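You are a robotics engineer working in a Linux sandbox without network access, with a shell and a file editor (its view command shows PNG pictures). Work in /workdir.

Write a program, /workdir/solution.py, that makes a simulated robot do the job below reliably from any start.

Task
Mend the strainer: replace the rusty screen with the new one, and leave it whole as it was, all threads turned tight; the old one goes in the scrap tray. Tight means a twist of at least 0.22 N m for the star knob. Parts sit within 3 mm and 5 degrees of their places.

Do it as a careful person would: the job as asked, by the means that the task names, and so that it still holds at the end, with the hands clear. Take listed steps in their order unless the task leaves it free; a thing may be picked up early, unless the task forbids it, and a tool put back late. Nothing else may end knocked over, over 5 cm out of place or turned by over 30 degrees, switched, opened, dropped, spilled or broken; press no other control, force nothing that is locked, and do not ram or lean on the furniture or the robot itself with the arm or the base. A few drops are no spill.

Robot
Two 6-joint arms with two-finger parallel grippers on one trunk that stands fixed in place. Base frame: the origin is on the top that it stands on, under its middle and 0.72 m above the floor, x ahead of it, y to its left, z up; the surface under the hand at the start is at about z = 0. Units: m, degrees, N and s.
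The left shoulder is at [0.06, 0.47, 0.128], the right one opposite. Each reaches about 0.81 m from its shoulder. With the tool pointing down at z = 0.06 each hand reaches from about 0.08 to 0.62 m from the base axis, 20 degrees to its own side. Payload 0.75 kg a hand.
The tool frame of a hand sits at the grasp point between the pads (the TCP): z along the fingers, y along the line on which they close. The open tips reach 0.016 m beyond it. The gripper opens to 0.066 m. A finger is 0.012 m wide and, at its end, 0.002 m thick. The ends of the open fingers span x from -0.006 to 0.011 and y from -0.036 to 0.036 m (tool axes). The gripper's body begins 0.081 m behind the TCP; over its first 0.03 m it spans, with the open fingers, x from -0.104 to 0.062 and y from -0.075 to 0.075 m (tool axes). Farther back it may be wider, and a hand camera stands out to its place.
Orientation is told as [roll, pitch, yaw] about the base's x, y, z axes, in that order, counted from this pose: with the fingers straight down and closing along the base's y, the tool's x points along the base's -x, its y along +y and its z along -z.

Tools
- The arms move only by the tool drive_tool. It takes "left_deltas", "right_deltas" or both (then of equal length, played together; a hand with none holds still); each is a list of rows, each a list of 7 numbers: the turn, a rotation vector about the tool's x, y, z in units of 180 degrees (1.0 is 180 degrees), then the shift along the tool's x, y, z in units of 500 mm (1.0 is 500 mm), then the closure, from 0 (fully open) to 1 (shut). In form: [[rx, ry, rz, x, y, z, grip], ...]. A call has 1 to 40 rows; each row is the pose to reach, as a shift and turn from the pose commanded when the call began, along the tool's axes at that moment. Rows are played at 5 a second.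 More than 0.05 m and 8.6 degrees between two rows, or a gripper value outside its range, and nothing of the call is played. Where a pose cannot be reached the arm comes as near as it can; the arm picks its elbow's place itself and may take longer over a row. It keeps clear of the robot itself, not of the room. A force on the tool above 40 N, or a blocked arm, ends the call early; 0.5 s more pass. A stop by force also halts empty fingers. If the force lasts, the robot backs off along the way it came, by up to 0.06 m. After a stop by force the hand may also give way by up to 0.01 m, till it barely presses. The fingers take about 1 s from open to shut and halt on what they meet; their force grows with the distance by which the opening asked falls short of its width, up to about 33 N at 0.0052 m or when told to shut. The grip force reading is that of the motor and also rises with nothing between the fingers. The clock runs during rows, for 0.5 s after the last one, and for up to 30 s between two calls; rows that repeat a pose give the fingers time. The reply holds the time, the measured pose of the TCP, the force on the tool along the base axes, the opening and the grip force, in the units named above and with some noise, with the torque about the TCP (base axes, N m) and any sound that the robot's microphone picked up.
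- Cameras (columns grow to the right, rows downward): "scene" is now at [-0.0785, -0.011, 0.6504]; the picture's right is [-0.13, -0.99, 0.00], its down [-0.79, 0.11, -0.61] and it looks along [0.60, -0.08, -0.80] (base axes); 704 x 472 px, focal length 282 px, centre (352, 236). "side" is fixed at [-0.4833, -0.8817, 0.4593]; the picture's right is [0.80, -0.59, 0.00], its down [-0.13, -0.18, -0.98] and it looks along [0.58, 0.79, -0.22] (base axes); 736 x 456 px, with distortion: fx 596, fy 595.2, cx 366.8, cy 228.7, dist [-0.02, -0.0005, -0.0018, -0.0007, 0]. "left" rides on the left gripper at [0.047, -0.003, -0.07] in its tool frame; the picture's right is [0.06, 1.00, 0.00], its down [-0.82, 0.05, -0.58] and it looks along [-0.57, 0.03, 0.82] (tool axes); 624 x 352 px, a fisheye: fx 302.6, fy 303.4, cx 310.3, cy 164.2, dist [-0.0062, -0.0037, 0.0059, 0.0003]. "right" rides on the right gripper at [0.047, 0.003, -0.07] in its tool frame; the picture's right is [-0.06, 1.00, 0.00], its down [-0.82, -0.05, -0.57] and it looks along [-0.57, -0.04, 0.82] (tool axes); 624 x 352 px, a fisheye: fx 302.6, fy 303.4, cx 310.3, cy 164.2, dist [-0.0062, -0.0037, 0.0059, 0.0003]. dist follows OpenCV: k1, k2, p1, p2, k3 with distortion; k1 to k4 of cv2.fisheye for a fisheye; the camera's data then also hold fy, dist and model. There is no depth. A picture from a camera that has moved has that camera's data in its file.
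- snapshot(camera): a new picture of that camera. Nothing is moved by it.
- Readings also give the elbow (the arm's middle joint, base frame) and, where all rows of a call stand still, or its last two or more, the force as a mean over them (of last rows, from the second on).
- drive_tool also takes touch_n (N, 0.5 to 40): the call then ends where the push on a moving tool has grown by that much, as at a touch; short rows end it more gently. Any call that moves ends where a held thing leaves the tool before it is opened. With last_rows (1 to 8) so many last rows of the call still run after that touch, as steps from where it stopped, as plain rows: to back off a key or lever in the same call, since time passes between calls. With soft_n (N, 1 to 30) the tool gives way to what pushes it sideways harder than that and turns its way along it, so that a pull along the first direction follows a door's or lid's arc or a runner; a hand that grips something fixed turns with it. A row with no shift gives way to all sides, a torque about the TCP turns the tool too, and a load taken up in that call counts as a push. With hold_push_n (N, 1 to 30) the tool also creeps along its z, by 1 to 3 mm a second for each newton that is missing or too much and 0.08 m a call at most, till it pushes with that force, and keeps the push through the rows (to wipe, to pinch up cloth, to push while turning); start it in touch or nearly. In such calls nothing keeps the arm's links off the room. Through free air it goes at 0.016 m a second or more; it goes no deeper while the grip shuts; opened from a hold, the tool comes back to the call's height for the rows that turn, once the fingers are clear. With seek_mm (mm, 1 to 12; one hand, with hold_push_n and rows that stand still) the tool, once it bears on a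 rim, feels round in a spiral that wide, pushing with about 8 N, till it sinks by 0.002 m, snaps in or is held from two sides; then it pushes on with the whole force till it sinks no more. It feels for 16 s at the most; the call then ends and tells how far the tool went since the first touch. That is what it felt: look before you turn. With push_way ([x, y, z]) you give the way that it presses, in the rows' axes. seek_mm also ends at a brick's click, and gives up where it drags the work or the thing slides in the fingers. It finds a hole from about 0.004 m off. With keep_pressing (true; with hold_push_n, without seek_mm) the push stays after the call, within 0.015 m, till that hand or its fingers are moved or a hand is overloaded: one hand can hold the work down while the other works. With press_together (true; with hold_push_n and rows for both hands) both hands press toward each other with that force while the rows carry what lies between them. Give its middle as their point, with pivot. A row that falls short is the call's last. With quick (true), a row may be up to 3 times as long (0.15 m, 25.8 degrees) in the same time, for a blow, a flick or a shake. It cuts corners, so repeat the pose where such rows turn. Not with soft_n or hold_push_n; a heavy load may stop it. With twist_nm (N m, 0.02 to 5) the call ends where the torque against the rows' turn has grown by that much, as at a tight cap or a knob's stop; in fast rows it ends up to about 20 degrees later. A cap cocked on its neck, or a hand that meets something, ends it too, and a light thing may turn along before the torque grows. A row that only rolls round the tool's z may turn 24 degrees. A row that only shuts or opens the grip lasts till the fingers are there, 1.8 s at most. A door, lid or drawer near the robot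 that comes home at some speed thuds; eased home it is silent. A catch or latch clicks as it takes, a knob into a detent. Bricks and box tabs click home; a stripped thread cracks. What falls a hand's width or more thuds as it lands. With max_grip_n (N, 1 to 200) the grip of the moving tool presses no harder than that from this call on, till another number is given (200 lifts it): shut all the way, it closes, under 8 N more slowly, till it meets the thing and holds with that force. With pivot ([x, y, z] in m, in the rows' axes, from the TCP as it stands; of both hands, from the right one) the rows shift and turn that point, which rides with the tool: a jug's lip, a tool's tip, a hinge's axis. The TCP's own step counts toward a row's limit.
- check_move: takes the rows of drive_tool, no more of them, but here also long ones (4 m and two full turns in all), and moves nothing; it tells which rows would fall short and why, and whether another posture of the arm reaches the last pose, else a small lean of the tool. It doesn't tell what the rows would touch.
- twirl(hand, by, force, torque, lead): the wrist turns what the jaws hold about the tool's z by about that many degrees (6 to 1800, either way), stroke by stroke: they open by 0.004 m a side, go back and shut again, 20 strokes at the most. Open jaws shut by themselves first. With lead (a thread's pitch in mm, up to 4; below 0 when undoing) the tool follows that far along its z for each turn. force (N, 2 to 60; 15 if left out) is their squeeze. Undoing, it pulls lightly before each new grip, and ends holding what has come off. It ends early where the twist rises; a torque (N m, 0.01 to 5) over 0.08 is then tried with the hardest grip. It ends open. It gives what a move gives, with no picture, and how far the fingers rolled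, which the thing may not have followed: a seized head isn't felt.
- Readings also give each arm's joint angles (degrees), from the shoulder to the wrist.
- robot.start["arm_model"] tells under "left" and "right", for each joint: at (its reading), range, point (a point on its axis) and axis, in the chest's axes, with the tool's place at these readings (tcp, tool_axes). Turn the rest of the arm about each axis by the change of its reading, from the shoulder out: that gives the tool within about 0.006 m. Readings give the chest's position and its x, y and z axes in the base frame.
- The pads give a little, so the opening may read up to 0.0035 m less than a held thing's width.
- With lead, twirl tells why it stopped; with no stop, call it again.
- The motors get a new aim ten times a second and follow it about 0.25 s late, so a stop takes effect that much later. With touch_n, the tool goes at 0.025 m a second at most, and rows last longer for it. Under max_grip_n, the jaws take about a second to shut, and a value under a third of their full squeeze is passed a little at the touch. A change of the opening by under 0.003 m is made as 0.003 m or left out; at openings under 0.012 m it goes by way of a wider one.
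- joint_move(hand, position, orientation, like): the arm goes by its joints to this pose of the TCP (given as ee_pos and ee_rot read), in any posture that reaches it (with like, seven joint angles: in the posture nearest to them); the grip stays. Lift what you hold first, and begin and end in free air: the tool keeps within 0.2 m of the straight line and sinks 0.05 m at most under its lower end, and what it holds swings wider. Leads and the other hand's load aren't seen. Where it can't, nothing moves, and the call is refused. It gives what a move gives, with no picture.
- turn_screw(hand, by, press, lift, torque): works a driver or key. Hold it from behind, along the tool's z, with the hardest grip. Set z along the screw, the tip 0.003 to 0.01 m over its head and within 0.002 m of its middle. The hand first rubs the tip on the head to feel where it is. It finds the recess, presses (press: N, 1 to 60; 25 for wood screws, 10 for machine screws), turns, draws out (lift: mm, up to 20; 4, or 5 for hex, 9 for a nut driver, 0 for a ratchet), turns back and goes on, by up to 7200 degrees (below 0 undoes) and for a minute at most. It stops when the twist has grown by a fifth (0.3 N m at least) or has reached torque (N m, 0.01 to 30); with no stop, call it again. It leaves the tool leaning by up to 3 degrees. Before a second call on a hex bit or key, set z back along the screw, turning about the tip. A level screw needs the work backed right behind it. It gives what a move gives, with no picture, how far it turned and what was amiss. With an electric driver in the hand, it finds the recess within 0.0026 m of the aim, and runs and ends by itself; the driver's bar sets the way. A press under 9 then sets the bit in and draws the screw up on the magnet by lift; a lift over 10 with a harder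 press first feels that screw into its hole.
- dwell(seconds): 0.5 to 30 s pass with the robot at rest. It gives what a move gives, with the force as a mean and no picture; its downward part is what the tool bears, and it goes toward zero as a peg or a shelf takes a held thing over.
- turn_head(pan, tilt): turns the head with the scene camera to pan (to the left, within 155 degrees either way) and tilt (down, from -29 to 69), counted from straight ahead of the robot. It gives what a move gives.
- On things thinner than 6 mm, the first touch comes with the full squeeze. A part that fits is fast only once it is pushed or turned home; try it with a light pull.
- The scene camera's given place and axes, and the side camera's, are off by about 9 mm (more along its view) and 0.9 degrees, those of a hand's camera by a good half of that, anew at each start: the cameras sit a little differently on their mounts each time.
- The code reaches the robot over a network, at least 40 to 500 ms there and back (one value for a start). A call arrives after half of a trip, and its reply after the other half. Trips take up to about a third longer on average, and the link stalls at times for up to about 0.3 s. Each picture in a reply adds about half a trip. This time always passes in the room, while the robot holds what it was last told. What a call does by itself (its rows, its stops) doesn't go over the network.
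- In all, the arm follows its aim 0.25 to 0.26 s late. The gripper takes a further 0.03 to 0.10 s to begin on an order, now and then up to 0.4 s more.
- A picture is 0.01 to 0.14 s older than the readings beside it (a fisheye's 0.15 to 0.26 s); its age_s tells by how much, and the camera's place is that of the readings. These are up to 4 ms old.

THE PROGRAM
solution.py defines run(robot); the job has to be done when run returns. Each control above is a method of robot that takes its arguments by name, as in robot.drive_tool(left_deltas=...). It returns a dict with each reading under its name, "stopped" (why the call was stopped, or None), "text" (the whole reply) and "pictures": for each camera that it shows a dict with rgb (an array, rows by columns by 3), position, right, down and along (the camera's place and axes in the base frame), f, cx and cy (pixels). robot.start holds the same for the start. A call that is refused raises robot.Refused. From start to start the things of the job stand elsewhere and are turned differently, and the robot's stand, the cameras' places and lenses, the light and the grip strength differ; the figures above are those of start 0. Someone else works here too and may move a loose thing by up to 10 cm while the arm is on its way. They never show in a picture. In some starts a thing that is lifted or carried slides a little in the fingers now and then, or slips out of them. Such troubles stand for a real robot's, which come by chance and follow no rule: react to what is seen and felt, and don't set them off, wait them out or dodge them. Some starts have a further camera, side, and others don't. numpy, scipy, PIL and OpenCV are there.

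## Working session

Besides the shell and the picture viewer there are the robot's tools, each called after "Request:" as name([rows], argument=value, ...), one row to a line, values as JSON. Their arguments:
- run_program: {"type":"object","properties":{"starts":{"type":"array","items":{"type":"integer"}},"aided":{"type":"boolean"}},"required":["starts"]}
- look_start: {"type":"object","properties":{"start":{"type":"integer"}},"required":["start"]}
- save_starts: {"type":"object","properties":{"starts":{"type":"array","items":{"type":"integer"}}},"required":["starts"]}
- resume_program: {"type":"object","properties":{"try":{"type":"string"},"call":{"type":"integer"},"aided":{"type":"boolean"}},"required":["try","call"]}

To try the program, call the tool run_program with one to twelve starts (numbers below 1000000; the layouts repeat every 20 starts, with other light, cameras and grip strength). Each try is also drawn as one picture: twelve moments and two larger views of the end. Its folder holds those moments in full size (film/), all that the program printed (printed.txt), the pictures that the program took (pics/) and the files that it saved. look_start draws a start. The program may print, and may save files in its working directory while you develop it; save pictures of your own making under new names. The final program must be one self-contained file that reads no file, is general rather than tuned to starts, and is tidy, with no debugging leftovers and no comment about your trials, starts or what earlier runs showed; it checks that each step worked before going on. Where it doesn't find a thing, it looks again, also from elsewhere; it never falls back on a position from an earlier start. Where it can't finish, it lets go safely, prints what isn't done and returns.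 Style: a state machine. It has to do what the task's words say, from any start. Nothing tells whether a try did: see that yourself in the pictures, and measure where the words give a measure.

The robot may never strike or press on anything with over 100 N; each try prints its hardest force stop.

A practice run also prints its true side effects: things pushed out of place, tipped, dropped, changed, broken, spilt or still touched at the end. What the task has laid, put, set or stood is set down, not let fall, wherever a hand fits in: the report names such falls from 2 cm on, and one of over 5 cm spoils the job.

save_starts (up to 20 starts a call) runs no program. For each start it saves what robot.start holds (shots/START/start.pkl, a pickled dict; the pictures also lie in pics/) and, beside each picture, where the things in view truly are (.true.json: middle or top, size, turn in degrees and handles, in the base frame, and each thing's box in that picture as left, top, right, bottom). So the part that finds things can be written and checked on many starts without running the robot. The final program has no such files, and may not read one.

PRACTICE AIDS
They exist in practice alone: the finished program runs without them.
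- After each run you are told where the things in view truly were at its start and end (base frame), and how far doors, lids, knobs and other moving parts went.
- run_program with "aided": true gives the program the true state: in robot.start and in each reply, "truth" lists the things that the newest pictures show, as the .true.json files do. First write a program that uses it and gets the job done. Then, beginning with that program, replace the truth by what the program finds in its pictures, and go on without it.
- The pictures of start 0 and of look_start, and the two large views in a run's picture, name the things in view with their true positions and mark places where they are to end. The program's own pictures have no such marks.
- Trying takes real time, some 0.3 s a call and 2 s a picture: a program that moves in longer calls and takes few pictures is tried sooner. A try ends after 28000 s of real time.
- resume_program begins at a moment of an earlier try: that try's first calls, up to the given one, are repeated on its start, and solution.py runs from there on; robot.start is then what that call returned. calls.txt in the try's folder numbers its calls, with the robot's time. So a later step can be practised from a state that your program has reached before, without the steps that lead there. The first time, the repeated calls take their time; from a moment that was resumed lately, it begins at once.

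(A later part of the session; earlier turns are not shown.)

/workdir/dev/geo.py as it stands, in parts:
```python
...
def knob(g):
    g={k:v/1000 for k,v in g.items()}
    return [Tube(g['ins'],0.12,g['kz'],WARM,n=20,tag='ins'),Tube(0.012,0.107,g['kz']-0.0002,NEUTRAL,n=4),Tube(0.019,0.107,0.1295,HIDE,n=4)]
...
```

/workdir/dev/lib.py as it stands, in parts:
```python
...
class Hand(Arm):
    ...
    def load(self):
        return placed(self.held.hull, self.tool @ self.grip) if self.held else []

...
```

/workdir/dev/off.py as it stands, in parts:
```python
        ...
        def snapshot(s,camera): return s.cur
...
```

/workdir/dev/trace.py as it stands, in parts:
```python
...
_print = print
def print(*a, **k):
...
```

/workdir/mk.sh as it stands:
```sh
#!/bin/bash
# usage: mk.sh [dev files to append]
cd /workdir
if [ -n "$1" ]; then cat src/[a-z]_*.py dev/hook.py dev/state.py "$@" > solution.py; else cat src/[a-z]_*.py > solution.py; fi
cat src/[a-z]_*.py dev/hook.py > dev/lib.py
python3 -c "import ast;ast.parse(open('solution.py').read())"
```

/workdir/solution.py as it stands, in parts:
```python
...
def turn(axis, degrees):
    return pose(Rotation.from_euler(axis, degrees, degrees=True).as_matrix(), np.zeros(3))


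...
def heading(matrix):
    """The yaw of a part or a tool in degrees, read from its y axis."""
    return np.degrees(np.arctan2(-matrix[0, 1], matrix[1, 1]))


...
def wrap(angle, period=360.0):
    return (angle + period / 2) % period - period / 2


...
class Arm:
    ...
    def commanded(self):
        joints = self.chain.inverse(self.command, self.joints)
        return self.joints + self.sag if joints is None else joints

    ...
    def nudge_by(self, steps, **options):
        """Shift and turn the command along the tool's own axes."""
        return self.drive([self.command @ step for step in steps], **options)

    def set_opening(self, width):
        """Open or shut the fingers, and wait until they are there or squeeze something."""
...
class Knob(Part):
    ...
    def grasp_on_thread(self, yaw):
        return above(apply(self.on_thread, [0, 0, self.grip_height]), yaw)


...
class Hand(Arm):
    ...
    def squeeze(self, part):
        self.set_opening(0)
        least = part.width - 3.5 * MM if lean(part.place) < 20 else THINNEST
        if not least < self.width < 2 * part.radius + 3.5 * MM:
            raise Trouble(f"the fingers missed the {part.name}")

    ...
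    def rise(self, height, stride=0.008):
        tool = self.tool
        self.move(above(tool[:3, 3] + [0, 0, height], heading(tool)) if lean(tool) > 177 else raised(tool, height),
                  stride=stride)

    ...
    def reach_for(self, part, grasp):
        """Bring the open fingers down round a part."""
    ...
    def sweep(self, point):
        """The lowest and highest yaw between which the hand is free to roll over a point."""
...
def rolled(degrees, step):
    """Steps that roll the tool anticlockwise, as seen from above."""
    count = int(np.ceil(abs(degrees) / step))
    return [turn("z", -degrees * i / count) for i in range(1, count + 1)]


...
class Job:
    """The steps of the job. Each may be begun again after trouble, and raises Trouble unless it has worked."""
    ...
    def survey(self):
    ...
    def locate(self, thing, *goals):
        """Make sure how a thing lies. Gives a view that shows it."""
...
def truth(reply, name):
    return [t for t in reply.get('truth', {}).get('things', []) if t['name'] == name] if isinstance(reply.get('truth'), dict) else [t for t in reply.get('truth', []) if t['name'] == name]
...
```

Request:
run_program(starts=[200,201,202,203,204,205,206,207,208,209,210,211])

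```text
start 200: the program ran to its end; ended at 1095 s after 462 calls; force stops 0; side effects: none; picture: runs/042_start200/film.png
truly, at the start (base frame, m): new screen middle [0.294, 0.132, 0.034], turned -38.0 degrees; strainer cover middle [0.2, 0.1, 0.075], turned -90.0 degrees; clamp bar middle [0.2, 0.1, 0.1], turned -90.0 degrees; star knob middle [0.2, 0.156, 0.118], turned -90.0 degrees; star knob middle [0.2, 0.044, 0.118], turned -90.0 degrees; scrap tray top [0.29, -0.125, 0.004], turned -90.0 degrees; leaflet middle [0.475, 0.19, 0.133], turned -89.0 degrees; burner cap middle [0.16, -0.26, 0.009], turned -102.0 degrees
truly, at the end (base frame, m): new screen middle [0.201, 0.099, 0.05], turned -38.0 degrees; strainer cover middle [0.201, 0.1, 0.075], turned -89.0 degrees; clamp bar middle [0.2, 0.099, 0.1], turned -91.0 degrees; star knob middle [0.2, 0.156, 0.118], turned 27.0 degrees; star knob middle [0.2, 0.044, 0.119], turned 70.0 degrees; rusty screen middle [0.29, -0.123, 0.038], turned -109.0 degrees; scrap tray top [0.29, -0.125, 0.004], turned -90.0 degrees; burner cap middle [0.16, -0.26, 0.009], turned -102.0 degrees; leaflet middle [0.475, 0.19, 0.133], turned -89.0 degrees; scrap tray middle [0.29, -0.125, 0.015], turned -90.0 degrees
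calls 463 clock 1095.2 real 1197 cpu 65

start 201: the program ran to its end; ended at 1081 s after 460 calls; force stops 0; side effects: none; picture: runs/042_start201/film.png
truly, at the start (base frame, m): new screen middle [0.061, 0.196, 0.034], turned -41.0 degrees; strainer cover middle [0.2, 0.0, 0.075], turned -90.0 degrees; clamp bar middle [0.2, 0.0, 0.1], turned -90.0 degrees; star knob middle [0.2, 0.056, 0.118], turned -90.0 degrees; star knob middle [0.2, -0.056, 0.118], turned -90.0 degrees; scrap tray top [0.29, -0.225, 0.004], turned -90.0 degrees; leaflet middle [0.412, 0.128, 0.133], turned -73.0 degrees; scrap tray middle [0.29, -0.225, 0.015], turned -90.0 degrees; burner cap middle [0.16, -0.36, 0.009], turned -102.0 degrees
truly, at the end (base frame, m): new screen middle [0.199, -0.001, 0.05], turned -29.0 degrees; strainer cover middle [0.2, -0.001, 0.075], turned -90.0 degrees; clamp bar middle [0.199, 0.0, 0.1], turned -90.0 degrees; star knob middle [0.2, 0.056, 0.118], turned 4.0 degrees; star knob middle [0.2, -0.056, 0.119], turned 109.0 degrees; rusty screen middle [0.291, -0.223, 0.038], turned -105.0 degrees; scrap tray top [0.29, -0.225, 0.004], turned -90.0 degrees; burner cap middle [0.16, -0.36, 0.009], turned -102.0 degrees; scrap tray middle [0.29, -0.225, 0.015], turned -90.0 degrees; leaflet middle [0.412, 0.128, 0.133], turned -73.0 degrees
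calls 461 clock 1080.5 real 1179 cpu 58

start 202: the program ran to its end; ended at 1176 s after 561 calls; force stops 0; side effects: none; picture: runs/042_start202/film.png
truly, at the start (base frame, m): new screen middle [0.237, 0.174, 0.034], turned 94.0 degrees; strainer cover middle [0.1, 0.1, 0.075], turned -90.0 degrees; clamp bar middle [0.1, 0.1, 0.1], turned -90.0 degrees; star knob middle [0.1, 0.156, 0.118], turned -90.0 degrees; star knob middle [0.1, 0.044, 0.118], turned -90.0 degrees; scrap tray top [0.19, -0.125, 0.004], turned -90.0 degrees; leaflet middle [0.415, 0.122, 0.133], turned -78.0 degrees; burner cap middle [0.06, -0.26, 0.009], turned -102.0 degrees
truly, at the end (base frame, m): new screen middle [0.101, 0.101, 0.05], turned 79.0 degrees; strainer cover middle [0.101, 0.1, 0.075], turned -88.0 degrees; clamp bar middle [0.099, 0.099, 0.1], turned -91.0 degrees; star knob middle [0.1, 0.156, 0.118], turned 11.0 degrees; star knob middle [0.1, 0.044, 0.119], turned -100.0 degrees; rusty screen middle [0.193, -0.124, 0.038], turned -105.0 degrees; scrap tray top [0.19, -0.125, 0.004], turned -90.0 degrees; burner cap middle [0.06, -0.26, 0.009], turned -102.0 degrees; scrap tray middle [0.19, -0.125, 0.015], turned -90.0 degrees; leaflet middle [0.415, 0.121, 0.133], turned -78.0 degrees
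450 trouble: the right star knob is not where it was
calls 562 clock 1175.9 real 1306 cpu 77

start 203: the program ran to its end; ended at 1145 s after 479 calls; force stops 0; side effects: none; picture: runs/042_start203/film.png
truly, at the start (base frame, m): new screen middle [0.143, 0.006, 0.034], turned 136.0 degrees; strainer cover middle [0.2, 0.1, 0.075], turned -90.0 degrees; clamp bar middle [0.2, 0.1, 0.1], turned -90.0 degrees; star knob middle [0.2, 0.156, 0.118], turned -90.0 degrees; star knob middle [0.2, 0.044, 0.118], turned -90.0 degrees; scrap tray top [0.29, -0.125, 0.004], turned -90.0 degrees; leaflet middle [0.454, 0.208, 0.133], turned -102.0 degrees; scrap tray middle [0.29, -0.125, 0.015], turned -90.0 degrees; burner cap middle [0.16, -0.26, 0.009], turned -102.0 degrees
truly, at the end (base frame, m): new screen middle [0.2, 0.101, 0.05], turned 151.0 degrees; strainer cover middle [0.201, 0.1, 0.075], turned -88.0 degrees; clamp bar middle [0.199, 0.101, 0.1], turned -91.0 degrees; star knob middle [0.2, 0.156, 0.118], turned 31.0 degrees; star knob middle [0.2, 0.044, 0.119], turned 85.0 degrees; rusty screen middle [0.288, -0.124, 0.038], turned -121.0 degrees; scrap tray top [0.29, -0.125, 0.004], turned -90.0 degrees; burner cap middle [0.16, -0.26, 0.009], turned -102.0 degrees; leaflet middle [0.454, 0.208, 0.133], turned -102.0 degrees; scrap tray middle [0.29, -0.125, 0.015], turned -90.0 degrees
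calls 480 clock 1145.1 real 1230 cpu 60

start 204: the program ran to its end; ended at 1093 s after 484 calls; force stops 0; side effects: none; picture: runs/042_start204/film.png
truly, at the start (base frame, m): new screen middle [0.176, 0.016, 0.034], turned -131.0 degrees; strainer cover middle [0.1, 0.1, 0.075], turned -90.0 degrees; clamp bar middle [0.1, 0.1, 0.1], turned -90.0 degrees; star knob middle [0.1, 0.156, 0.118], turned -90.0 degrees; star knob middle [0.1, 0.044, 0.118], turned -90.0 degrees; scrap tray top [0.19, -0.125, 0.004], turned -90.0 degrees; leaflet middle [0.381, 0.197, 0.133], turned -94.0 degrees; burner cap middle [0.06, -0.26, 0.009], turned -102.0 degrees
truly, at the end (base frame, m): new screen middle [0.1, 0.1, 0.05], turned -161.0 degrees; strainer cover middle [0.1, 0.099, 0.075], turned -89.0 degrees; clamp bar middle [0.099, 0.099, 0.1], turned -91.0 degrees; star knob middle [0.1, 0.156, 0.118], turned -172.0 degrees; star knob middle [0.1, 0.044, 0.119], turned -103.0 degrees; rusty screen middle [0.192, -0.123, 0.038], turned -105.0 degrees; scrap tray top [0.19, -0.125, 0.004], turned -90.0 degrees; leaflet middle [0.381, 0.197, 0.133], turned -94.0 degrees; burner cap middle [0.06, -0.26, 0.009], turned -102.0 degrees; scrap tray middle [0.19, -0.125, 0.015], turned -90.0 degrees
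calls 485 clock 1092.5 real 1176 cpu 60

start 205: the program ran to its end; ended at 1246 s after 537 calls; force stops 0; side effects: none; picture: runs/042_start205/film.png
truly, at the start (base frame, m): new screen middle [0.13, 0.221, 0.034], turned 79.0 degrees; strainer cover middle [0.15, 0.05, 0.075], turned -90.0 degrees; clamp bar middle [0.15, 0.05, 0.1], turned -90.0 degrees; star knob middle [0.15, 0.106, 0.118], turned -90.0 degrees; star knob middle [0.15, -0.006, 0.118], turned -90.0 degrees; scrap tray top [0.24, -0.175, 0.004], turned -90.0 degrees; leaflet middle [0.428, 0.103, 0.133], turned -93.0 degrees; burner cap middle [0.11, -0.31, 0.009], turned -102.0 degrees; scrap tray middle [0.24, -0.175, 0.015], turned -90.0 degrees
truly, at the end (base frame, m): new screen middle [0.151, 0.05, 0.05], turned 63.0 degrees; strainer cover middle [0.15, 0.05, 0.075], turned -90.0 degrees; clamp bar middle [0.15, 0.049, 0.1], turned -91.0 degrees; star knob middle [0.15, 0.106, 0.118], turned 71.0 degrees; star knob middle [0.15, -0.006, 0.119], turned 112.0 degrees; rusty screen middle [0.24, -0.175, 0.038], turned -106.0 degrees; scrap tray top [0.24, -0.175, 0.004], turned -90.0 degrees; burner cap middle [0.11, -0.31, 0.009], turned -102.0 degrees; scrap tray middle [0.24, -0.175, 0.015], turned -90.0 degrees; leaflet middle [0.428, 0.103, 0.133], turned -93.0 degrees
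182 trouble: the left arm was halted: stopped in row 10 (left hand): the held thing left the tool; the commanded pose is now the measured one
277 trouble: the left arm was halted: stopped in row 5 (left hand): the held thing left the tool; the commanded pose is now the measured one
375 trouble: the left star knob is not where it was
calls 538 clock 1245.4 real 1402 cpu 93

start 206: the program ran to its end; ended at 1260 s after 566 calls; force stops 0; side effects: none; picture: runs/042_start206/film.png
truly, at the start (base frame, m): new screen middle [0.165, 0.168, 0.034], turned 9.0 degrees; strainer cover middle [0.1, 0.05, 0.075], turned -90.0 degrees; clamp bar middle [0.1, 0.05, 0.1], turned -90.0 degrees; star knob middle [0.1, 0.106, 0.118], turned -90.0 degrees; star knob middle [0.1, -0.006, 0.118], turned -90.0 degrees; scrap tray top [0.19, -0.175, 0.004], turned -90.0 degrees; leaflet middle [0.331, 0.158, 0.133], turned -83.0 degrees; burner cap middle [0.06, -0.31, 0.009], turned -102.0 degrees; scrap tray middle [0.19, -0.175, 0.015], turned -90.0 degrees
truly, at the end (base frame, m): new screen middle [0.101, 0.05, 0.05], turned 10.0 degrees; strainer cover middle [0.101, 0.05, 0.075], turned -90.0 degrees; clamp bar middle [0.1, 0.049, 0.1], turned -91.0 degrees; star knob middle [0.1, 0.106, 0.118], turned 8.0 degrees; star knob middle [0.1, -0.006, 0.119], turned -54.0 degrees; rusty screen middle [0.191, -0.174, 0.038], turned -135.0 degrees; scrap tray top [0.19, -0.175, 0.004], turned -90.0 degrees; leaflet middle [0.331, 0.158, 0.133], turned -83.0 degrees; burner cap middle [0.06, -0.31, 0.009], turned -102.0 degrees; scrap tray middle [0.19, -0.175, 0.015], turned -90.0 degrees
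calls 567 clock 1259.9 real 1397 cpu 67

start 207: the program ran to its end; ended at 1141 s after 446 calls; force stops 0; side effects: none; picture: runs/042_start207/film.png
truly, at the start (base frame, m): new screen middle [0.081, 0.118, 0.034], turned -120.0 degrees; strainer cover middle [0.2, 0.1, 0.075], turned -90.0 degrees; clamp bar middle [0.2, 0.1, 0.1], turned -90.0 degrees; star knob middle [0.2, 0.156, 0.118], turned -90.0 degrees; star knob middle [0.2, 0.044, 0.118], turned -90.0 degrees; scrap tray top [0.29, -0.125, 0.004], turned -90.0 degrees; leaflet middle [0.496, 0.088, 0.133], turned -84.0 degrees; burner cap middle [0.16, -0.26, 0.009], turned -102.0 degrees
truly, at the end (base frame, m): new screen middle [0.201, 0.1, 0.05], turned -104.0 degrees; strainer cover middle [0.2, 0.1, 0.075], turned -92.0 degrees; clamp bar middle [0.199, 0.099, 0.1], turned -91.0 degrees; star knob middle [0.2, 0.156, 0.118], turned 21.0 degrees; star knob middle [0.2, 0.044, 0.119], turned -93.0 degrees; rusty screen middle [0.291, -0.124, 0.038], turned -120.0 degrees; scrap tray top [0.29, -0.125, 0.004], turned -90.0 degrees; burner cap middle [0.16, -0.26, 0.009], turned -102.0 degrees; scrap tray middle [0.29, -0.125, 0.015], turned -90.0 degrees
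calls 447 clock 1140.7 real 1235 cpu 58

start 208: the program ran to its end; ended at 1120 s after 493 calls; force stops 0; side effects: none; picture: runs/042_start208/film.png
truly, at the start (base frame, m): new screen middle [0.232, 0.284, 0.034], turned 98.0 degrees; strainer cover middle [0.2, 0.0, 0.075], turned -90.0 degrees; clamp bar middle [0.2, 0.0, 0.1], turned -90.0 degrees; star knob middle [0.2, 0.056, 0.118], turned -90.0 degrees; star knob middle [0.2, -0.056, 0.118], turned -90.0 degrees; scrap tray top [0.29, -0.225, 0.004], turned -90.0 degrees; scrap tray middle [0.29, -0.225, 0.015], turned -90.0 degrees; leaflet middle [0.494, 0.037, 0.133], turned -93.0 degrees; burner cap middle [0.16, -0.36, 0.009], turned -102.0 degrees
truly, at the end (base frame, m): new screen middle [0.2, 0.0, 0.05], turned 57.0 degrees; strainer cover middle [0.2, 0.001, 0.075], turned -86.0 degrees; clamp bar middle [0.2, 0.001, 0.1], turned -91.0 degrees; star knob middle [0.2, 0.056, 0.118], turned 143.0 degrees; star knob middle [0.2, -0.056, 0.119], turned -74.0 degrees; rusty screen middle [0.289, -0.224, 0.038], turned -115.0 degrees; scrap tray top [0.29, -0.225, 0.004], turned -90.0 degrees; burner cap middle [0.16, -0.36, 0.009], turned -102.0 degrees; scrap tray middle [0.29, -0.225, 0.015], turned -90.0 degrees
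227 trouble: the new screen is not where it was
calls 494 clock 1119.8 real 1227 cpu 73

start 209: the program ran to its end; ended at 1027 s after 448 calls; force stops 0; side effects: none; picture: runs/042_start209/film.png
truly, at the start (base frame, m): new screen middle [0.114, 0.105, 0.034], turned -67.0 degrees; strainer cover middle [0.2, 0.1, 0.075], turned -90.0 degrees; clamp bar middle [0.2, 0.1, 0.1], turned -90.0 degrees; star knob middle [0.2, 0.156, 0.118], turned -90.0 degrees; star knob middle [0.2, 0.044, 0.118], turned -90.0 degrees; scrap tray top [0.29, -0.125, 0.004], turned -90.0 degrees; leaflet middle [0.506, 0.099, 0.133], turned -97.0 degrees; burner cap middle [0.16, -0.26, 0.009], turned -102.0 degrees
truly, at the end (base frame, m): new screen middle [0.2, 0.1, 0.05], turned -52.0 degrees; strainer cover middle [0.2, 0.1, 0.075], turned -90.0 degrees; clamp bar middle [0.2, 0.099, 0.1], turned -91.0 degrees; star knob middle [0.2, 0.156, 0.118], turned 16.0 degrees; star knob middle [0.2, 0.044, 0.119], turned 89.0 degrees; rusty screen middle [0.29, -0.125, 0.038], turned -106.0 degrees; scrap tray top [0.29, -0.125, 0.004], turned -90.0 degrees; burner cap middle [0.16, -0.26, 0.009], turned -102.0 degrees; scrap tray middle [0.29, -0.125, 0.015], turned -90.0 degrees
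calls 449 clock 1027.0 real 1129 cpu 58

start 210: the program ran to its end; ended at 1185 s after 496 calls; force stops 0; side effects: none; picture: runs/042_start210/film.png
truly, at the start (base frame, m): new screen middle [0.257, 0.165, 0.034], turned -11.0 degrees; strainer cover middle [0.2, 0.05, 0.075], turned -90.0 degrees; clamp bar middle [0.2, 0.05, 0.1], turned -90.0 degrees; star knob middle [0.2, 0.106, 0.118], turned -90.0 degrees; star knob middle [0.2, -0.006, 0.118], turned -90.0 degrees; scrap tray top [0.29, -0.175, 0.004], turned -90.0 degrees; leaflet middle [0.496, 0.052, 0.133], turned -93.0 degrees; scrap tray middle [0.29, -0.175, 0.015], turned -90.0 degrees; burner cap middle [0.16, -0.31, 0.009], turned -102.0 degrees
truly, at the end (base frame, m): new screen middle [0.2, 0.05, 0.05], turned -10.0 degrees; strainer cover middle [0.199, 0.05, 0.075], turned -93.0 degrees; clamp bar middle [0.199, 0.049, 0.1], turned -90.0 degrees; star knob middle [0.2, 0.106, 0.118], turned -42.0 degrees; star knob middle [0.2, -0.006, 0.119], turned -108.0 degrees; rusty screen middle [0.29, -0.174, 0.038], turned -106.0 degrees; scrap tray top [0.29, -0.175, 0.004], turned -90.0 degrees; burner cap middle [0.16, -0.31, 0.009], turned -102.0 degrees; scrap tray middle [0.29, -0.175, 0.015], turned -90.0 degrees
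182 trouble: the left arm was halted: stopped in row 7 (left hand): the held thing left the tool; the commanded pose is now the measured one
calls 497 clock 1185.0 real 1262 cpu 67

start 211: the program ran to its end; ended at 1109 s after 492 calls; force stops 0; side effects: none; picture: runs/042_start211/film.png
truly, at the start (base frame, m): new screen middle [0.089, 0.189, 0.034], turned -154.0 degrees; strainer cover middle [0.15, 0.05, 0.075], turned -90.0 degrees; clamp bar middle [0.15, 0.05, 0.1], turned -90.0 degrees; star knob middle [0.15, 0.106, 0.118], turned -90.0 degrees; star knob middle [0.15, -0.006, 0.118], turned -90.0 degrees; scrap tray top [0.24, -0.175, 0.004], turned -90.0 degrees; burner cap middle [0.11, -0.31, 0.009], turned -102.0 degrees; leaflet middle [0.454, -0.069, 0.133], turned -85.0 degrees; scrap tray middle [0.24, -0.175, 0.015], turned -90.0 degrees
truly, at the end (base frame, m): new screen middle [0.151, 0.049, 0.05], turned -169.0 degrees; strainer cover middle [0.151, 0.05, 0.075], turned -82.0 degrees; clamp bar middle [0.15, 0.049, 0.1], turned -91.0 degrees; star knob middle [0.15, 0.106, 0.118], turned 13.0 degrees; star knob middle [0.15, -0.006, 0.119], turned -64.0 degrees; rusty screen middle [0.24, -0.175, 0.038], turned -87.0 degrees; scrap tray top [0.24, -0.175, 0.004], turned -90.0 degrees; burner cap middle [0.11, -0.31, 0.009], turned -102.0 degrees; scrap tray middle [0.24, -0.175, 0.015], turned -90.0 degrees
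calls 493 clock 1108.8 real 1198 cpu 61
```

```bash
cd /workdir; for s in 205 210; do echo == $s; grep -E "##|located" runs/042_start$s/trace.txt | cut -c1-150; done; grep -h tighten runs/042_start2*/trace.txt | cut -c1-100
```

```text
== 205
8 t5 ## done: look over the bench
23 t58 located right star knob [  0.2 -56.  118. ] h-1 l1 None
86 t192 ## done: unscrew the right star knob
102 t233 located left star knob [  0.2  56.  118.2] h-2 l1 None
172 t381 ## done: unscrew the left star knob
182 t407 ## trouble: the left arm was halted: stopped in row 10 (left hand): the held thing left the tool; the commanded pose is now the measured one
191 t426 located clamp bar [ 0.4  1.1 99.9] h-0 l0 None
213 t476 located clamp bar [118.9  58.3   7.2] h-0 l0 None
213 t476 ## done: lift off the clamp bar
227 t507 ## done: lift off the cover
235 t531 located scrap tray [  89.7 -224.8   14.9] h-0 l0 None
260 t587 located scrap tray [  89.8 -225.    14.8] h-0 l0 None
260 t587 ## done: scrap the rusty screen
268 t611 located new screen [-19.9 171.1  33.8] h0 l0 None
277 t629 ## trouble: the left arm was halted: stopped in row 5 (left hand): the held thing left the tool; the commanded pose is now the measured one
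289 t659 located new screen [-19.2 172.1  34.2] h0 l0 None
311 t707 ## done: put in the new screen
318 t721 located cover [-136.7   99.5   18.2] h0 l0 None
340 t769 ## done: put on the cover
347 t785 located clamp bar [118.8  58.3   7.5] h-0 l0 None
365 t822 ## done: put on the clamp bar
372 t840 located left star knob [102.1 217.6  11.2] h-33 l0 None
375 t849 ## trouble: the left star knob is not where it was
394 t896 located left star knob [ 64.2 174.1  11.3] h28 l0 None
459 t1058 ## done: screw on the left star knob
467 t1081 located right star knob [ 239.4 -302.1   11.1] h60 l0 None
536 t1239 ## done: screw on the right star knob
537 t1245 ## done: take the hands away
== 210
8 t7 ## done: look over the bench
23 t65 located right star knob [  0.  -56.5 118.1] h-0 l2 None
78 t197 ## done: unscrew the right star knob
94 t238 located left star knob [  0.1  56.2 118.2] h1 l1 None
156 t375 ## done: unscrew the left star knob
173 t414 ## done: lift off the clamp bar
182 t435 ## trouble: the left arm was halted: stopped in row 7 (left hand): the held thing left the tool; the commanded pose is now the measured one
191 t455 located cover [ 0.5 -0.1 75.3] h0 l1 None
213 t504 located cover [ -0.5 197.8  18.7] h15 l0 None
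213 t504 ## done: lift off the cover
221 t528 located scrap tray [  89.7 -224.9   15. ] h-0 l0 None
246 t586 located scrap tray [  89.7 -225.    15. ] h-0 l0 None
246 t586 ## done: scrap the rusty screen
254 t609 located new screen [ 56.4 115.2  33.8] h0 l0 None
279 t664 ## done: put in the new screen
286 t682 located cover [ -0.  197.8  18.6] h15 l0 None
307 t729 ## done: put on the cover
314 t747 located clamp bar [140.  320.4   7.6] h90 l0 None
342 t810 ## done: put on the clamp bar
349 t828 located left star knob [ 99.8 220.   11.1] h-60 l0 None
412 t987 ## done: screw on the left star knob
420 t1009 located right star knob [  98.9 -378.    11.3] h41 l0 None
494 t1172 ## done: screw on the right star knob
496 t1185 ## done: take the hands away
376 t894 tighten True 0.45999999999999996 [np.float64(2100.0), np.float64(-240.0)]
459 t1082 tighten True 0.45999999999999996 [2160, np.float64(1800.0)]
386 t895 tighten True 0.48 [np.float64(2100.0), np.float64(-240.0)]
457 t1071 tighten True 0.5 [2160, np.float64(1800.0)]
438 t914 tighten True 0.44 [np.float64(2100.0), np.float64(-120.0)]
558 t1167 tighten True 0.45999999999999996 [2160, np.float64(1980.0)]
396 t946 tighten True 0.45999999999999996 [np.float64(2100.0), np.float64(-240.0)]
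476 t1132 tighten True 0.48 [2160, np.float64(1800.0)]
404 t904 tighten True 0.5 [np.float64(2100.0), np.float64(-240.0)]
480 t1075 tighten True 0.48 [2160, np.float64(1800.0)]
457 t1054 tighten True 0.48 [np.float64(2100.0), np.float64(-240.0)]
534 t1236 tighten True 0.48 [2160, np.float64(1800.0)]
450 t1012 tighten True 0.5 [np.float64(2100.0), np.float64(-120.0)]
563 t1250 tighten True 0.47 [2160, np.float64(1980.0)]
366 t935 tighten True 0.48 [np.float64(2100.0), np.float64(-240.0)]
443 t1128 tighten True 0.48 [2160, np.float64(1800.0)]
404 t921 tighten True 0.48 [np.float64(2100.0), np.float64(-240.0)]
490 t1110 tighten True 0.47 [2160, np.float64(1800.0)]
372 t847 tighten True 0.49 [np.float64(2100.0), np.float64(-240.0)]
445 t1015 tighten True 0.45999999999999996 [2160, np.float64(1800.0)]
410 t983 tighten True 0.47 [np.float64(2100.0), np.float64(-240.0)]
483 t1154 tighten False 0.44999999999999996 [2160, np.float64(1800.0)]
492 t1168 tighten True 0.44999999999999996 [2160, np.float64(2135.0)]
410 t921 tighten True 0.48 [np.float64(2100.0), np.float64(-240.0)]
489 t1099 tighten True 0.49 [2160, np.float64(1800.0)]
```

View /workdir/runs/042_start205/film.png

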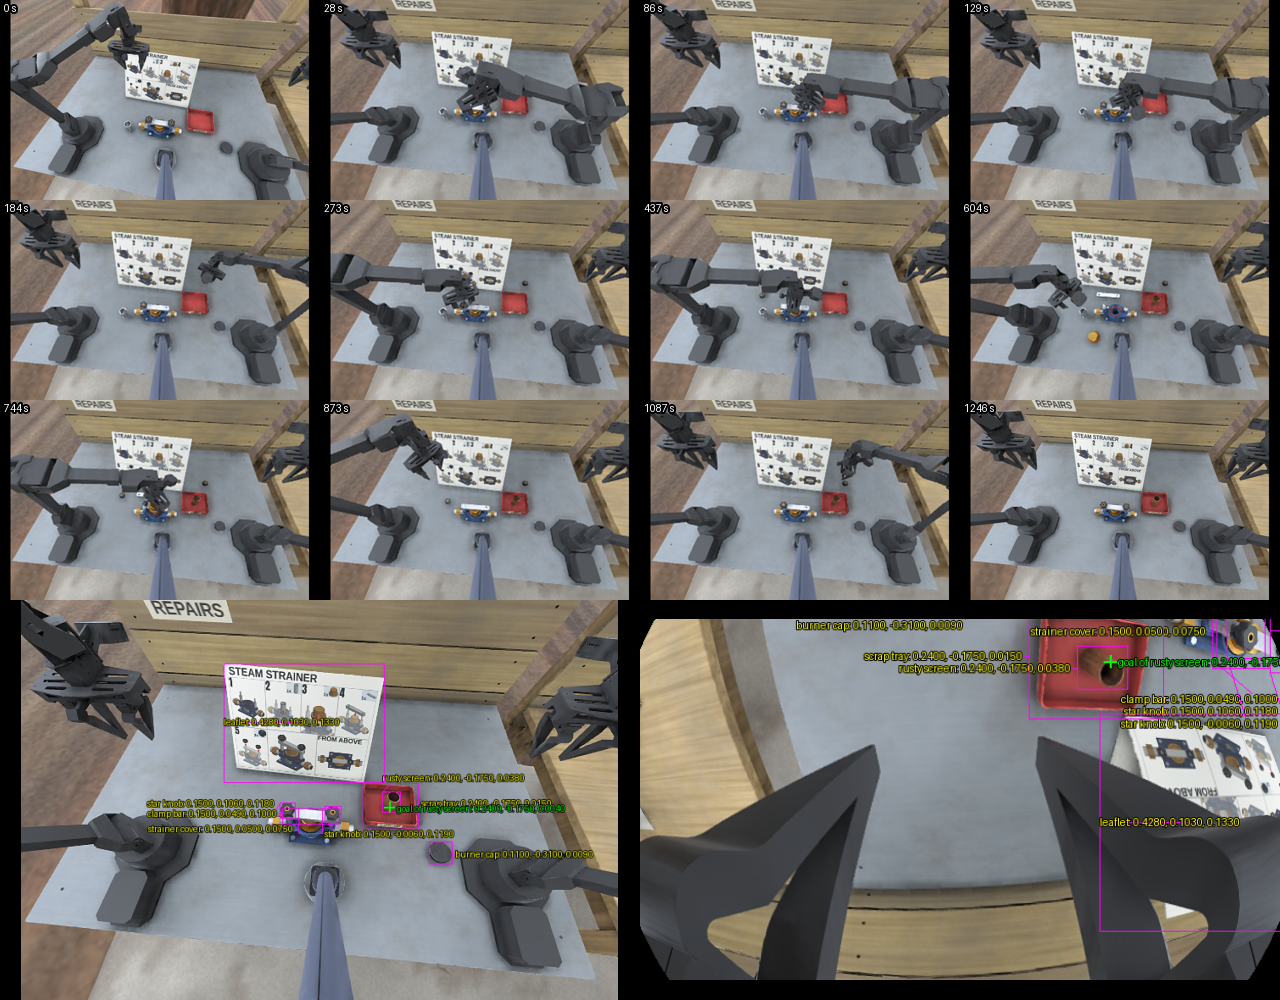

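```bash
cd /workdir; for s in 200 202 210; do echo == $s; awk '$1>300' runs/042_start$s/trace.txt | grep -E " twist |tighten|screwed|in seat|tug" | cut -c1-110 | awk '{printf "%s\n",$0}' | grep -vE "in seat" | sed -E 's/ None$//' | tail -42; done | cut -c1-100 | head -90
```

```text
== 200
331 t789 tug True [ -0.2  56.3 134. ] h161.9 l179.7
337 t802 twist 0.02 yaw 162.7 [ -0.7  56.2 135.3] [-1.0, 1.8, -0.9] 
341 t814 twist 0.04 yaw 162.6 [  0.3  56.3 136.4] [0.0, -2.3, -0.6] 
347 t828 twist 0.06 yaw 162.7 [  0.6  56.2 132.2] [0.1, -1.5, 5.4] 
352 t841 twist 0.07 yaw 162.7 [  0.   56.3 134.6] [4.5, -8.3, 0.2] 
357 t853 twist 0.02 yaw 163.0 [  0.1  56.4 129.5] [-1.8, 3.5, 1.4] 
364 t874 twist 0.07 yaw 162.4 [  0.4  56.5 127.8] [-2.9, 3.9, 1.9] 
370 t886 twist -0.22 yaw 36.9 [ -0.4  55.9 128.1] [0.1, 2.6, 3.9] stopped in row 12 (left hand): the
371 t887 twist 0.23 yaw 36.8 [ -0.4  55.9 128.1] [-1.0, 0.9, 2.2] 
372 t889 twist 0.31 yaw 34.2 [ -0.4  56.  128.1] [1.2, -3.9, 2.5] 
373 t890 twist 0.34 yaw 32.2 [ -0.4  56.  128.1] [2.5, -5.4, 2.5] 
374 t891 twist 0.41 yaw 29.7 [ -0.4  56.  128.1] [0.0, -0.5, 2.7] 
375 t893 twist 0.46 yaw 27.5 [ -0.4  56.  128.1] [0.8, -0.7, 0.1] 
376 t894 twist 0.51 yaw 25.3 [ -0.5  56.  128.1] [0.3, -0.8, 0.2] 
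376 t894 tighten True 0.45999999999999996 [np.float64(2100.0), np.float64(-240.0)]
378 t898 screwed left star knob
412 t977 tug True [ -1.8 -55.6 137.8] h156.5 l178.9
416 t988 twist 0.06 yaw 157.1 [ -0.9 -56.  135.5] [-0.7, -4.0, 2.8] 
422 t1002 twist 0.02 yaw 156.7 [ -1.3 -55.6 134.5] [-0.9, -0.9, 5.2] 
428 t1016 twist 0.04 yaw 156.5 [ -1.3 -55.8 134. ] [-1.0, 0.2, 5.8] 
433 t1028 twist 0.1 yaw 157.2 [ -0.2 -55.9 133.3] [1.3, -4.8, -6.1] 
437 t1040 twist 0.03 yaw 156.6 [ -1.  -55.6 134.3] [1.3, -5.5, 0.4] 
443 t1061 twist -0.24 yaw 166.7 [ -0.6 -55.8 129.3] [-1.3, 5.5, -4.3] stopped in row 9 (left hand): 
444 t1062 twist 0.2 yaw 165.9 [ -0.6 -55.8 129.3] [-0.5, -2.7, 2.9] 
445 t1063 twist 0.18 yaw 163.5 [ -0.6 -55.8 129.3] [-2.1, 6.0, -6.5] 
446 t1065 twist 0.19 yaw 160.7 [ -0.6 -55.8 129.3] [0.2, -2.9, 2.1] 
447 t1066 twist 0.22 yaw 158.4 [ -0.6 -55.8 129.3] [-0.8, -3.6, 3.0] 
448 t1067 twist 0.24 yaw 155.9 [ -0.6 -55.9 129.3] [-3.5, 6.8, -7.2] 
449 t1069 twist 0.28 yaw 153.8 [ -0.6 -55.9 129.3] [-0.3, -2.1, 2.3] 
450 t1070 twist 0.29 yaw 151.3 [ -0.6 -55.9 129.2] [2.4, -6.8, 5.4] 
451 t1071 twist 0.3 yaw 149.0 [ -0.6 -55.9 129.3] [0.1, -1.0, -0.9] 
452 t1073 twist 0.33 yaw 146.4 [ -0.8 -56.  129.2] [0.4, -0.7, -0.9] 
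453 t1074 twist 0.31 yaw 144.1 [ -0.8 -56.  129.1] [-1.3, 1.1, -2.6] 
454 t1075 twist 0.44 yaw 141.5 [ -0.8 -56.  129.2] [-2.5, 3.7, -5.8] 
455 t1077 twist 0.43 yaw 139.0 [ -0.8 -56.  129.1] [-0.1, -6.6, 3.1] 
456 t1078 twist 0.47 yaw 136.9 [ -0.8 -56.1 129.1] [-2.6, 2.6, -3.6] 
457 t1079 twist 0.45 yaw 134.5 [ -0.8 -56.1 129.1] [-3.3, 3.8, -5.8] 
458 t1081 twist 0.47 yaw 132.3 [ -0.8 -56.1 129.1] [0.1, 0.7, -1.9] 
459 t1082 twist 0.49 yaw 129.5 [ -0.8 -56.1 129.1] [-2.6, 3.7, -6.5] 
459 t1082 tighten True 0.45999999999999996 [2160, np.float64(1800.0)]
461 t1086 screwed right star knob
== 202
415 t864 twist -0.01 yaw 145.1 [ -0.3  56.  135.3] [1.0, -10.5, 0.3] 
422 t879 twist 0.08 yaw 144.8 [ -1.2  56.2 130.1] [-1.4, 6.6, 0.6] 
427 t897 twist 0.07 yaw 144.8 [ -0.1  55.7 129.3] [-1.0, 4.4, -0.6] 
431 t906 twist -0.19 yaw 24.8 [  0.   55.5 129.4] [0.7, 0.6, 0.1] stopped in row 11 (left hand): the
432 t907 twist 0.19 yaw 23.9 [  0.   55.5 129.4] [-0.6, 0.8, 0.5] 
433 t908 twist 0.22 yaw 21.7 [  0.   55.5 129.4] [-0.9, 0.8, 0.3] 
434 t909 twist 0.25 yaw 19.1 [  0.   55.5 129.4] [-1.1, 0.5, 0.5] 
435 t911 twist 0.34 yaw 17.1 [  0.   55.5 129.4] [-0.7, -0.1, -0.1] 
436 t912 twist 0.34 yaw 14.6 [  0.   55.5 129.4] [-0.7, -0.1, 1.0] 
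437 t913 twist 0.44 yaw 12.3 [  0.1  55.5 129.4] [-0.5, 0.3, 0.1] 
438 t914 twist 0.46 yaw 10.1 [  0.1  55.5 129.4] [-1.7, 0.2, 0.1] 
438 t914 tighten True 0.44 [np.float64(2100.0), np.float64(-120.0)]
440 t918 screwed left star knob
489 t1035 tug True [  0.2 -56.8 137.7] h-97.2 l179.7
495 t1047 twist 0.04 yaw -96.7 [ -0.  -57.3 136.9] [-0.2, 7.7, -1.8] 
501 t1058 twist 0.01 yaw -96.8 [  0.1 -57.  136.9] [0.6, -11.3, -3.6] 
506 t1068 twist 0.0 yaw -96.8 [ -0.1 -56.6 133.5] [0.5, 1.0, 0.0] 
511 t1077 twist 0.01 yaw -96.3 [ -0.2 -57.2 136.6] [2.3, -12.2, 0.2] 
516 t1087 twist 0.07 yaw -96.5 [  0.  -57.2 133.5] [-0.6, 0.1, 2.7] 
521 t1097 twist 0.1 yaw -96.3 [ -0.4 -56.9 132.5] [2.6, -12.1, -1.1] 
525 t1107 twist 0.05 yaw -96.3 [ -0.1 -57.4 134.1] [2.3, -11.4, -2.4] 
530 t1116 twist 0.06 yaw -96.2 [  0.1 -56.5 133.4] [0.8, -2.6, 8.0] 
534 t1124 twist 0.02 yaw -96.4 [ -0.  -57.7 131.2] [-0.3, 1.7, 0.7] 
538 t1137 twist 0.05 yaw -96.9 [  0.1 -57.3 130.2] [-1.0, 0.9, 0.0] 
543 t1149 twist -0.19 yaw -6.2 [  0.7 -56.5 132.3] [-0.7, 5.9, 0.2] stopped in row 16 (left hand): t
544 t1150 twist 0.12 yaw -7.4 [  0.7 -56.5 132.3] [-1.0, 5.6, 0.0] 
545 t1151 twist 0.09 yaw -9.7 [  0.7 -56.5 132.3] [0.9, -5.8, 6.9] 
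546 t1152 twist 0.14 yaw -12.2 [  0.7 -56.5 132.3] [-0.6, 5.5, 0.0] 
547 t1154 twist 0.15 yaw -14.7 [  0.7 -56.5 132.3] [-1.4, 6.8, 0.5] 
548 t1155 twist 0.22 yaw -16.6 [  0.7 -56.5 132.3] [-0.8, -2.2, 4.2] 
549 t1156 twist 0.21 yaw -19.1 [  0.7 -56.6 132.3] [-0.4, -3.2, 4.0] 
550 t1157 twist 0.31 yaw -21.4 [  0.7 -56.6 132.3] [-0.2, 5.5, 0.1] 
551 t1158 twist 0.28 yaw -23.7 [  0.7 -56.6 132.3] [0.2, -1.0, 1.6] 
552 t1159 twist 0.32 yaw -26.7 [  0.7 -56.6 132.3] [-2.1, 5.2, -1.9] 
553 t1161 twist 0.37 yaw -28.7 [  0.6 -56.6 132.3] [0.2, -1.6, 1.9] 
554 t1162 twist 0.35 yaw -31.4 [  0.6 -56.6 132.3] [0.2, -2.4, 1.5] 
555 t1163 twist 0.36 yaw -33.7 [  0.6 -56.6 132.3] [0.1, -2.8, 4.5] 
556 t1164 twist 0.42 yaw -35.9 [  0.6 -56.7 132.3] [-1.2, 2.0, -0.3] 
557 t1165 twist 0.46 yaw -38.6 [  0.6 -56.7 132.3] [-0.7, 1.0, -0.4] 
558 t1167 twist 0.46 yaw -40.7 [  0.6 -56.7 132.2] [-0.4, 1.3, 0.4] 
558 t1167 tighten True 0.45999999999999996 [2160, np.float64(1980.0)]
560 t1170 screwed right star knob
== 210
397 t961 twist 0.1 yaw 156.2 [ -1.   56.  133.2] [0.1, 0.2, -6.4] 
402 t973 twist -0.27 yaw 32.1 [ -0.6  55.4 129.7] [-1.3, 2.9, -3.2] stopped in row 12 (left hand): t
403 t974 twist 0.22 yaw 32.0 [ -0.6  55.4 129.7] [0.0, -2.8, 0.0] 
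404 t975 twist 0.26 yaw 29.6 [ -0.6  55.4 129.7] [1.2, -3.6, 3.8] 
```

```bash
cd /workdir; python3 - <<'EOF'
import pickle,glob
for run in ['027_start101','027_start113','038_start147']:
    log=pickle.load(open(f'runs/{run}/log.pkl','rb'))
    T=[(i,e[2]['truth']) for i,e in enumerate(log) if 'truth' in e[2]]
    for i,t in (T[0],T[-1]):
        t=t['things'] if isinstance(t,dict) and 'things' in t else t
        print(run,i,str(t)[:900]); print()
    break
EOF
```

```text
027_start101 0 [{'name': 'new screen', 'centre': [0.061, 0.196, 0.034], 'size': [0.035, 0.035, 0.067], 'yaw': -41.0, 'tilt': 0, 'foot_top_z': [0.0, 0.067]}, {'name': 'strainer cover', 'centre': [0.2, 0.0, 0.075], 'size': [0.064, 0.064, 0.037], 'yaw': -90.0, 'tilt': 0, 'foot_top_z': [0.056, 0.093]}, {'name': 'clamp bar', 'centre': [0.2, 0.0, 0.1], 'size': [0.144, 0.025, 0.014], 'yaw': -90.0, 'tilt': 0, 'foot_top_z': [0.093, 0.107]}, {'name': 'star knob', 'centre': [0.2, 0.056, 0.118], 'size': [0.037, 0.032, 0.023], 'yaw': -90.0, 'tilt': 0, 'foot_top_z': [0.107, 0.13]}, {'name': 'star knob', 'centre': [0.2, -0.056, 0.118], 'size': [0.037, 0.032, 0.023], 'yaw': -90.0, 'tilt': 0, 'foot_top_z': [0.107, 0.13]}, {'name': 'scrap tray', 'top': [0.29, -0.225, 0.004], 'size': [0.144, 0.124], 'yaw': -90.0}, {'name': 'leaflet', 'centre': [0.412, 0.128, 0.133], 'size': [0.42, 0.193, 0.265], 'yaw': -73.0, 'tilt': 0, 

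027_start101 465 [{'name': 'new screen', 'centre': [0.2, 0.0, 0.05], 'size': [0.035, 0.035, 0.067], 'yaw': -26.0, 'tilt': 0, 'foot_top_z': [0.016, 0.083]}, {'name': 'strainer cover', 'centre': [0.2, 0.001, 0.075], 'size': [0.064, 0.064, 0.037], 'yaw': -88.0, 'tilt': 0, 'foot_top_z': [0.056, 0.093]}, {'name': 'clamp bar', 'centre': [0.2, -0.001, 0.1], 'size': [0.144, 0.025, 0.014], 'yaw': -91.0, 'tilt': 0, 'foot_top_z': [0.093, 0.107]}, {'name': 'star knob', 'centre': [0.2, 0.056, 0.118], 'size': [0.037, 0.032, 0.023], 'yaw': 74.0, 'tilt': 0, 'foot_top_z': [0.107, 0.13]}, {'name': 'star knob', 'centre': [0.2, -0.056, 0.119], 'size': [0.037, 0.032, 0.023], 'yaw': 107.0, 'tilt': 0, 'foot_top_z': [0.107, 0.13]}, {'name': 'scrap tray', 'top': [0.29, -0.225, 0.004], 'size': [0.144, 0.124], 'yaw': -90.0}, {'name': 'burner cap', 'centre': [0.16, -0.36, 0.009], 'size': [0.058, 0.058, 0.017], 'yaw': -102.0, 'tilt'
```

```bash
cd /workdir
cat dev/hook.py; sed -n 1,200p dev/e14.py | grep -n -i -A25 "tight" | head -80; ls runs | head -20
```

```text
# ---- dev hook
import pickle
np.set_printoptions(precision=2, suppress=True, linewidth=200)
class Logged:
    def __init__(s, robot, replay=None, upto=0):
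        s._r = robot; s.Refused = robot.Refused
        s.old = pickle.load(open(f'/workdir/runs/{replay}/log.pkl', 'rb'))[:upto + 1] if replay else [('start', {}, robot.start)]
        s.start = s.old[0][2]; s.log = s.old[:1]
    @property
    def live(s): return len(s.log) >= len(s.old)
    def __getattr__(s, name):
        def f(**kw):
            if not s.live:
                e = s.old[len(s.log)]; assert e[0] == name, (len(s.log), e[0], name)
                s.log.append(e); return e[2]
            out = getattr(s._r, name)(**kw); s.log.append((name, kw, out)); return out
        return f
    def save(s): pickle.dump(s.log, open('log.pkl', 'wb'))
def show(a, tag='', more=''):
    if not a.robot.live: return
    l = a.reply; h = a.side; T = a.tool
    print(len(a.robot.log) - 1, tag, (T[:3, 3] * 1000).round(1), 'tilt', np.degrees(T[:2, 2]).round(1), 'yaw', round(heading(T), 1), 'F', l[h + '_ft_force'], 'Tz', l[h + '_torque'][2], 'w', l[h + '_width'], l['stopped'] or '', extra(l), more)
def extra(reply):
    skip = ('left_', 'right_', 'chest', 'head', 'clock', 'left j', 'right j', 'stopped')
    return ' | '.join(x for x in reply['text'].split('\n') if not x.startswith(skip))
def truth(reply, name):
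    return [t for t in reply.get('truth', {}).get('things', []) if t['name'] == name] if isinstance(reply.get('truth'), dict) else [t for t in reply.get('truth', []) if t['name'] == name]
def tr(reply, name): return [(t['centre'], t['yaw'], t['tilt']) for t in truth(reply, name) if 'centre' in t]
def roll(a, yaw, step=20, **kw):
    d = heading(a.tool) - yaw
    d = d if abs(d) > 1e-3 else 1e-3
    n = int(np.ceil(abs(d) / step))
    return a.nudge_by([turn('z', d * (i + 1) / n) for i in range(n)], **kw)
118:            roll(a, -90, 12, twist_nm=0.15); show(a, 'tighten') if i > 8 else 0
119-            z -= 0.00125 / 2
120-            if a.reply['stopped'] or abs(a.reply['left_torque'][2]) > 0.2 or heading(a.tool) > -87: break
121-        for i in range(20):
122-            a.nudge_by([turn('z', 2)] * 3); show(a, 'more', (round(heading(a.command) - heading(a.read_pose), 1), tr(a.reply, 'star knob')[0][1]))
123-    except Trouble as e: print(e)
124-    finally:
125-        robot.save()
002_start7
003_start7
004_start8
005_start15
005_start7
006_start2
007_start2
008_start8
009_start8
010_start8
011_start21
011_start44
011_start8
012_start8
013_start44
013_start8
014_start8
015_start8
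016_start6
016_start8
```

```bash
cd /workdir; cat > dev/probe.py <<'EOF'
def zs(h):
    r = h.robot.snapshot(camera=h.side)
    return [(t['name'][:5], t['centre'][1:], t['yaw'], t['tilt']) for n in ('star knob', 'clamp bar') for t in truth(r, n) if 'centre' in t]
def probe(h, tag, degrees, limit, step=2.5):
    """degrees > 0 tightens"""
    y0, out = heading(h.tool), []
    for i in range(int(abs(degrees) / step)):
        if abs(h.commanded[5]) > np.radians(170): out.append('WRIST'); break
        h.nudge_by([turn('z', np.copysign(step, degrees))] * 3); out.append('%.0f:%.2f' % (wrap(y0 - heading(h.tool)), h.twist))
        if abs(h.twist) > limit: break
    _print(tag, ' '.join(out), '\n    ', zs(h))
def hold(job, knob, mid=0.5):
    knob.place = knob.on_thread; job.locate(knob); h = job.hand
    low, high = h.sweep(knob.grasp_on_thread(0)[:3, 3]); flat = heading(knob.place) + 90
    yaw = flat + round((low + mid * (high - low) - flat) / 60) * 60
    knob.place = knob.on_thread @ turn('z', yaw - 90)
    h.reach_for(knob, knob.grasp_on_thread(yaw)); h.squeeze(knob); return h
def free(h):
    h.set_opening(0.05); h.rise(0.05)
EOF
cat > dev/e16.py <<'EOF'
def _run(robot):
    job = Job(robot); job.survey(); L, R = job.bench.knobs
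    h = hold(job, R); _print(zs(h)); probe(h, 'R undo', -40, 2); probe(h, 'R on', 80, 0.5); h.nudge_by(rolled(100, 8)); free(h); R.tight = False
    h = hold(job, L); probe(h, 'L undo', -40, 2); h.nudge_by(rolled(40, 8)); probe(h, 'L on (R loose)', 140, 0.5); free(h)
    h = hold(job, R, 0.7); probe(h, 'R on (L tight)', 160, 0.6); free(h)
EOF
./mk.sh dev/trace.py dev/probe.py dev/e16.py; grep -n "^def run\|^def _run\|_run = \|_run(r)" solution.py
```

```text
2040:def run(robot):
2165:_search, _fit_pose, _run = search, fit_pose, run
2188:def run(robot):
2192:    try: _run(r)
2216:def _run(robot):
```

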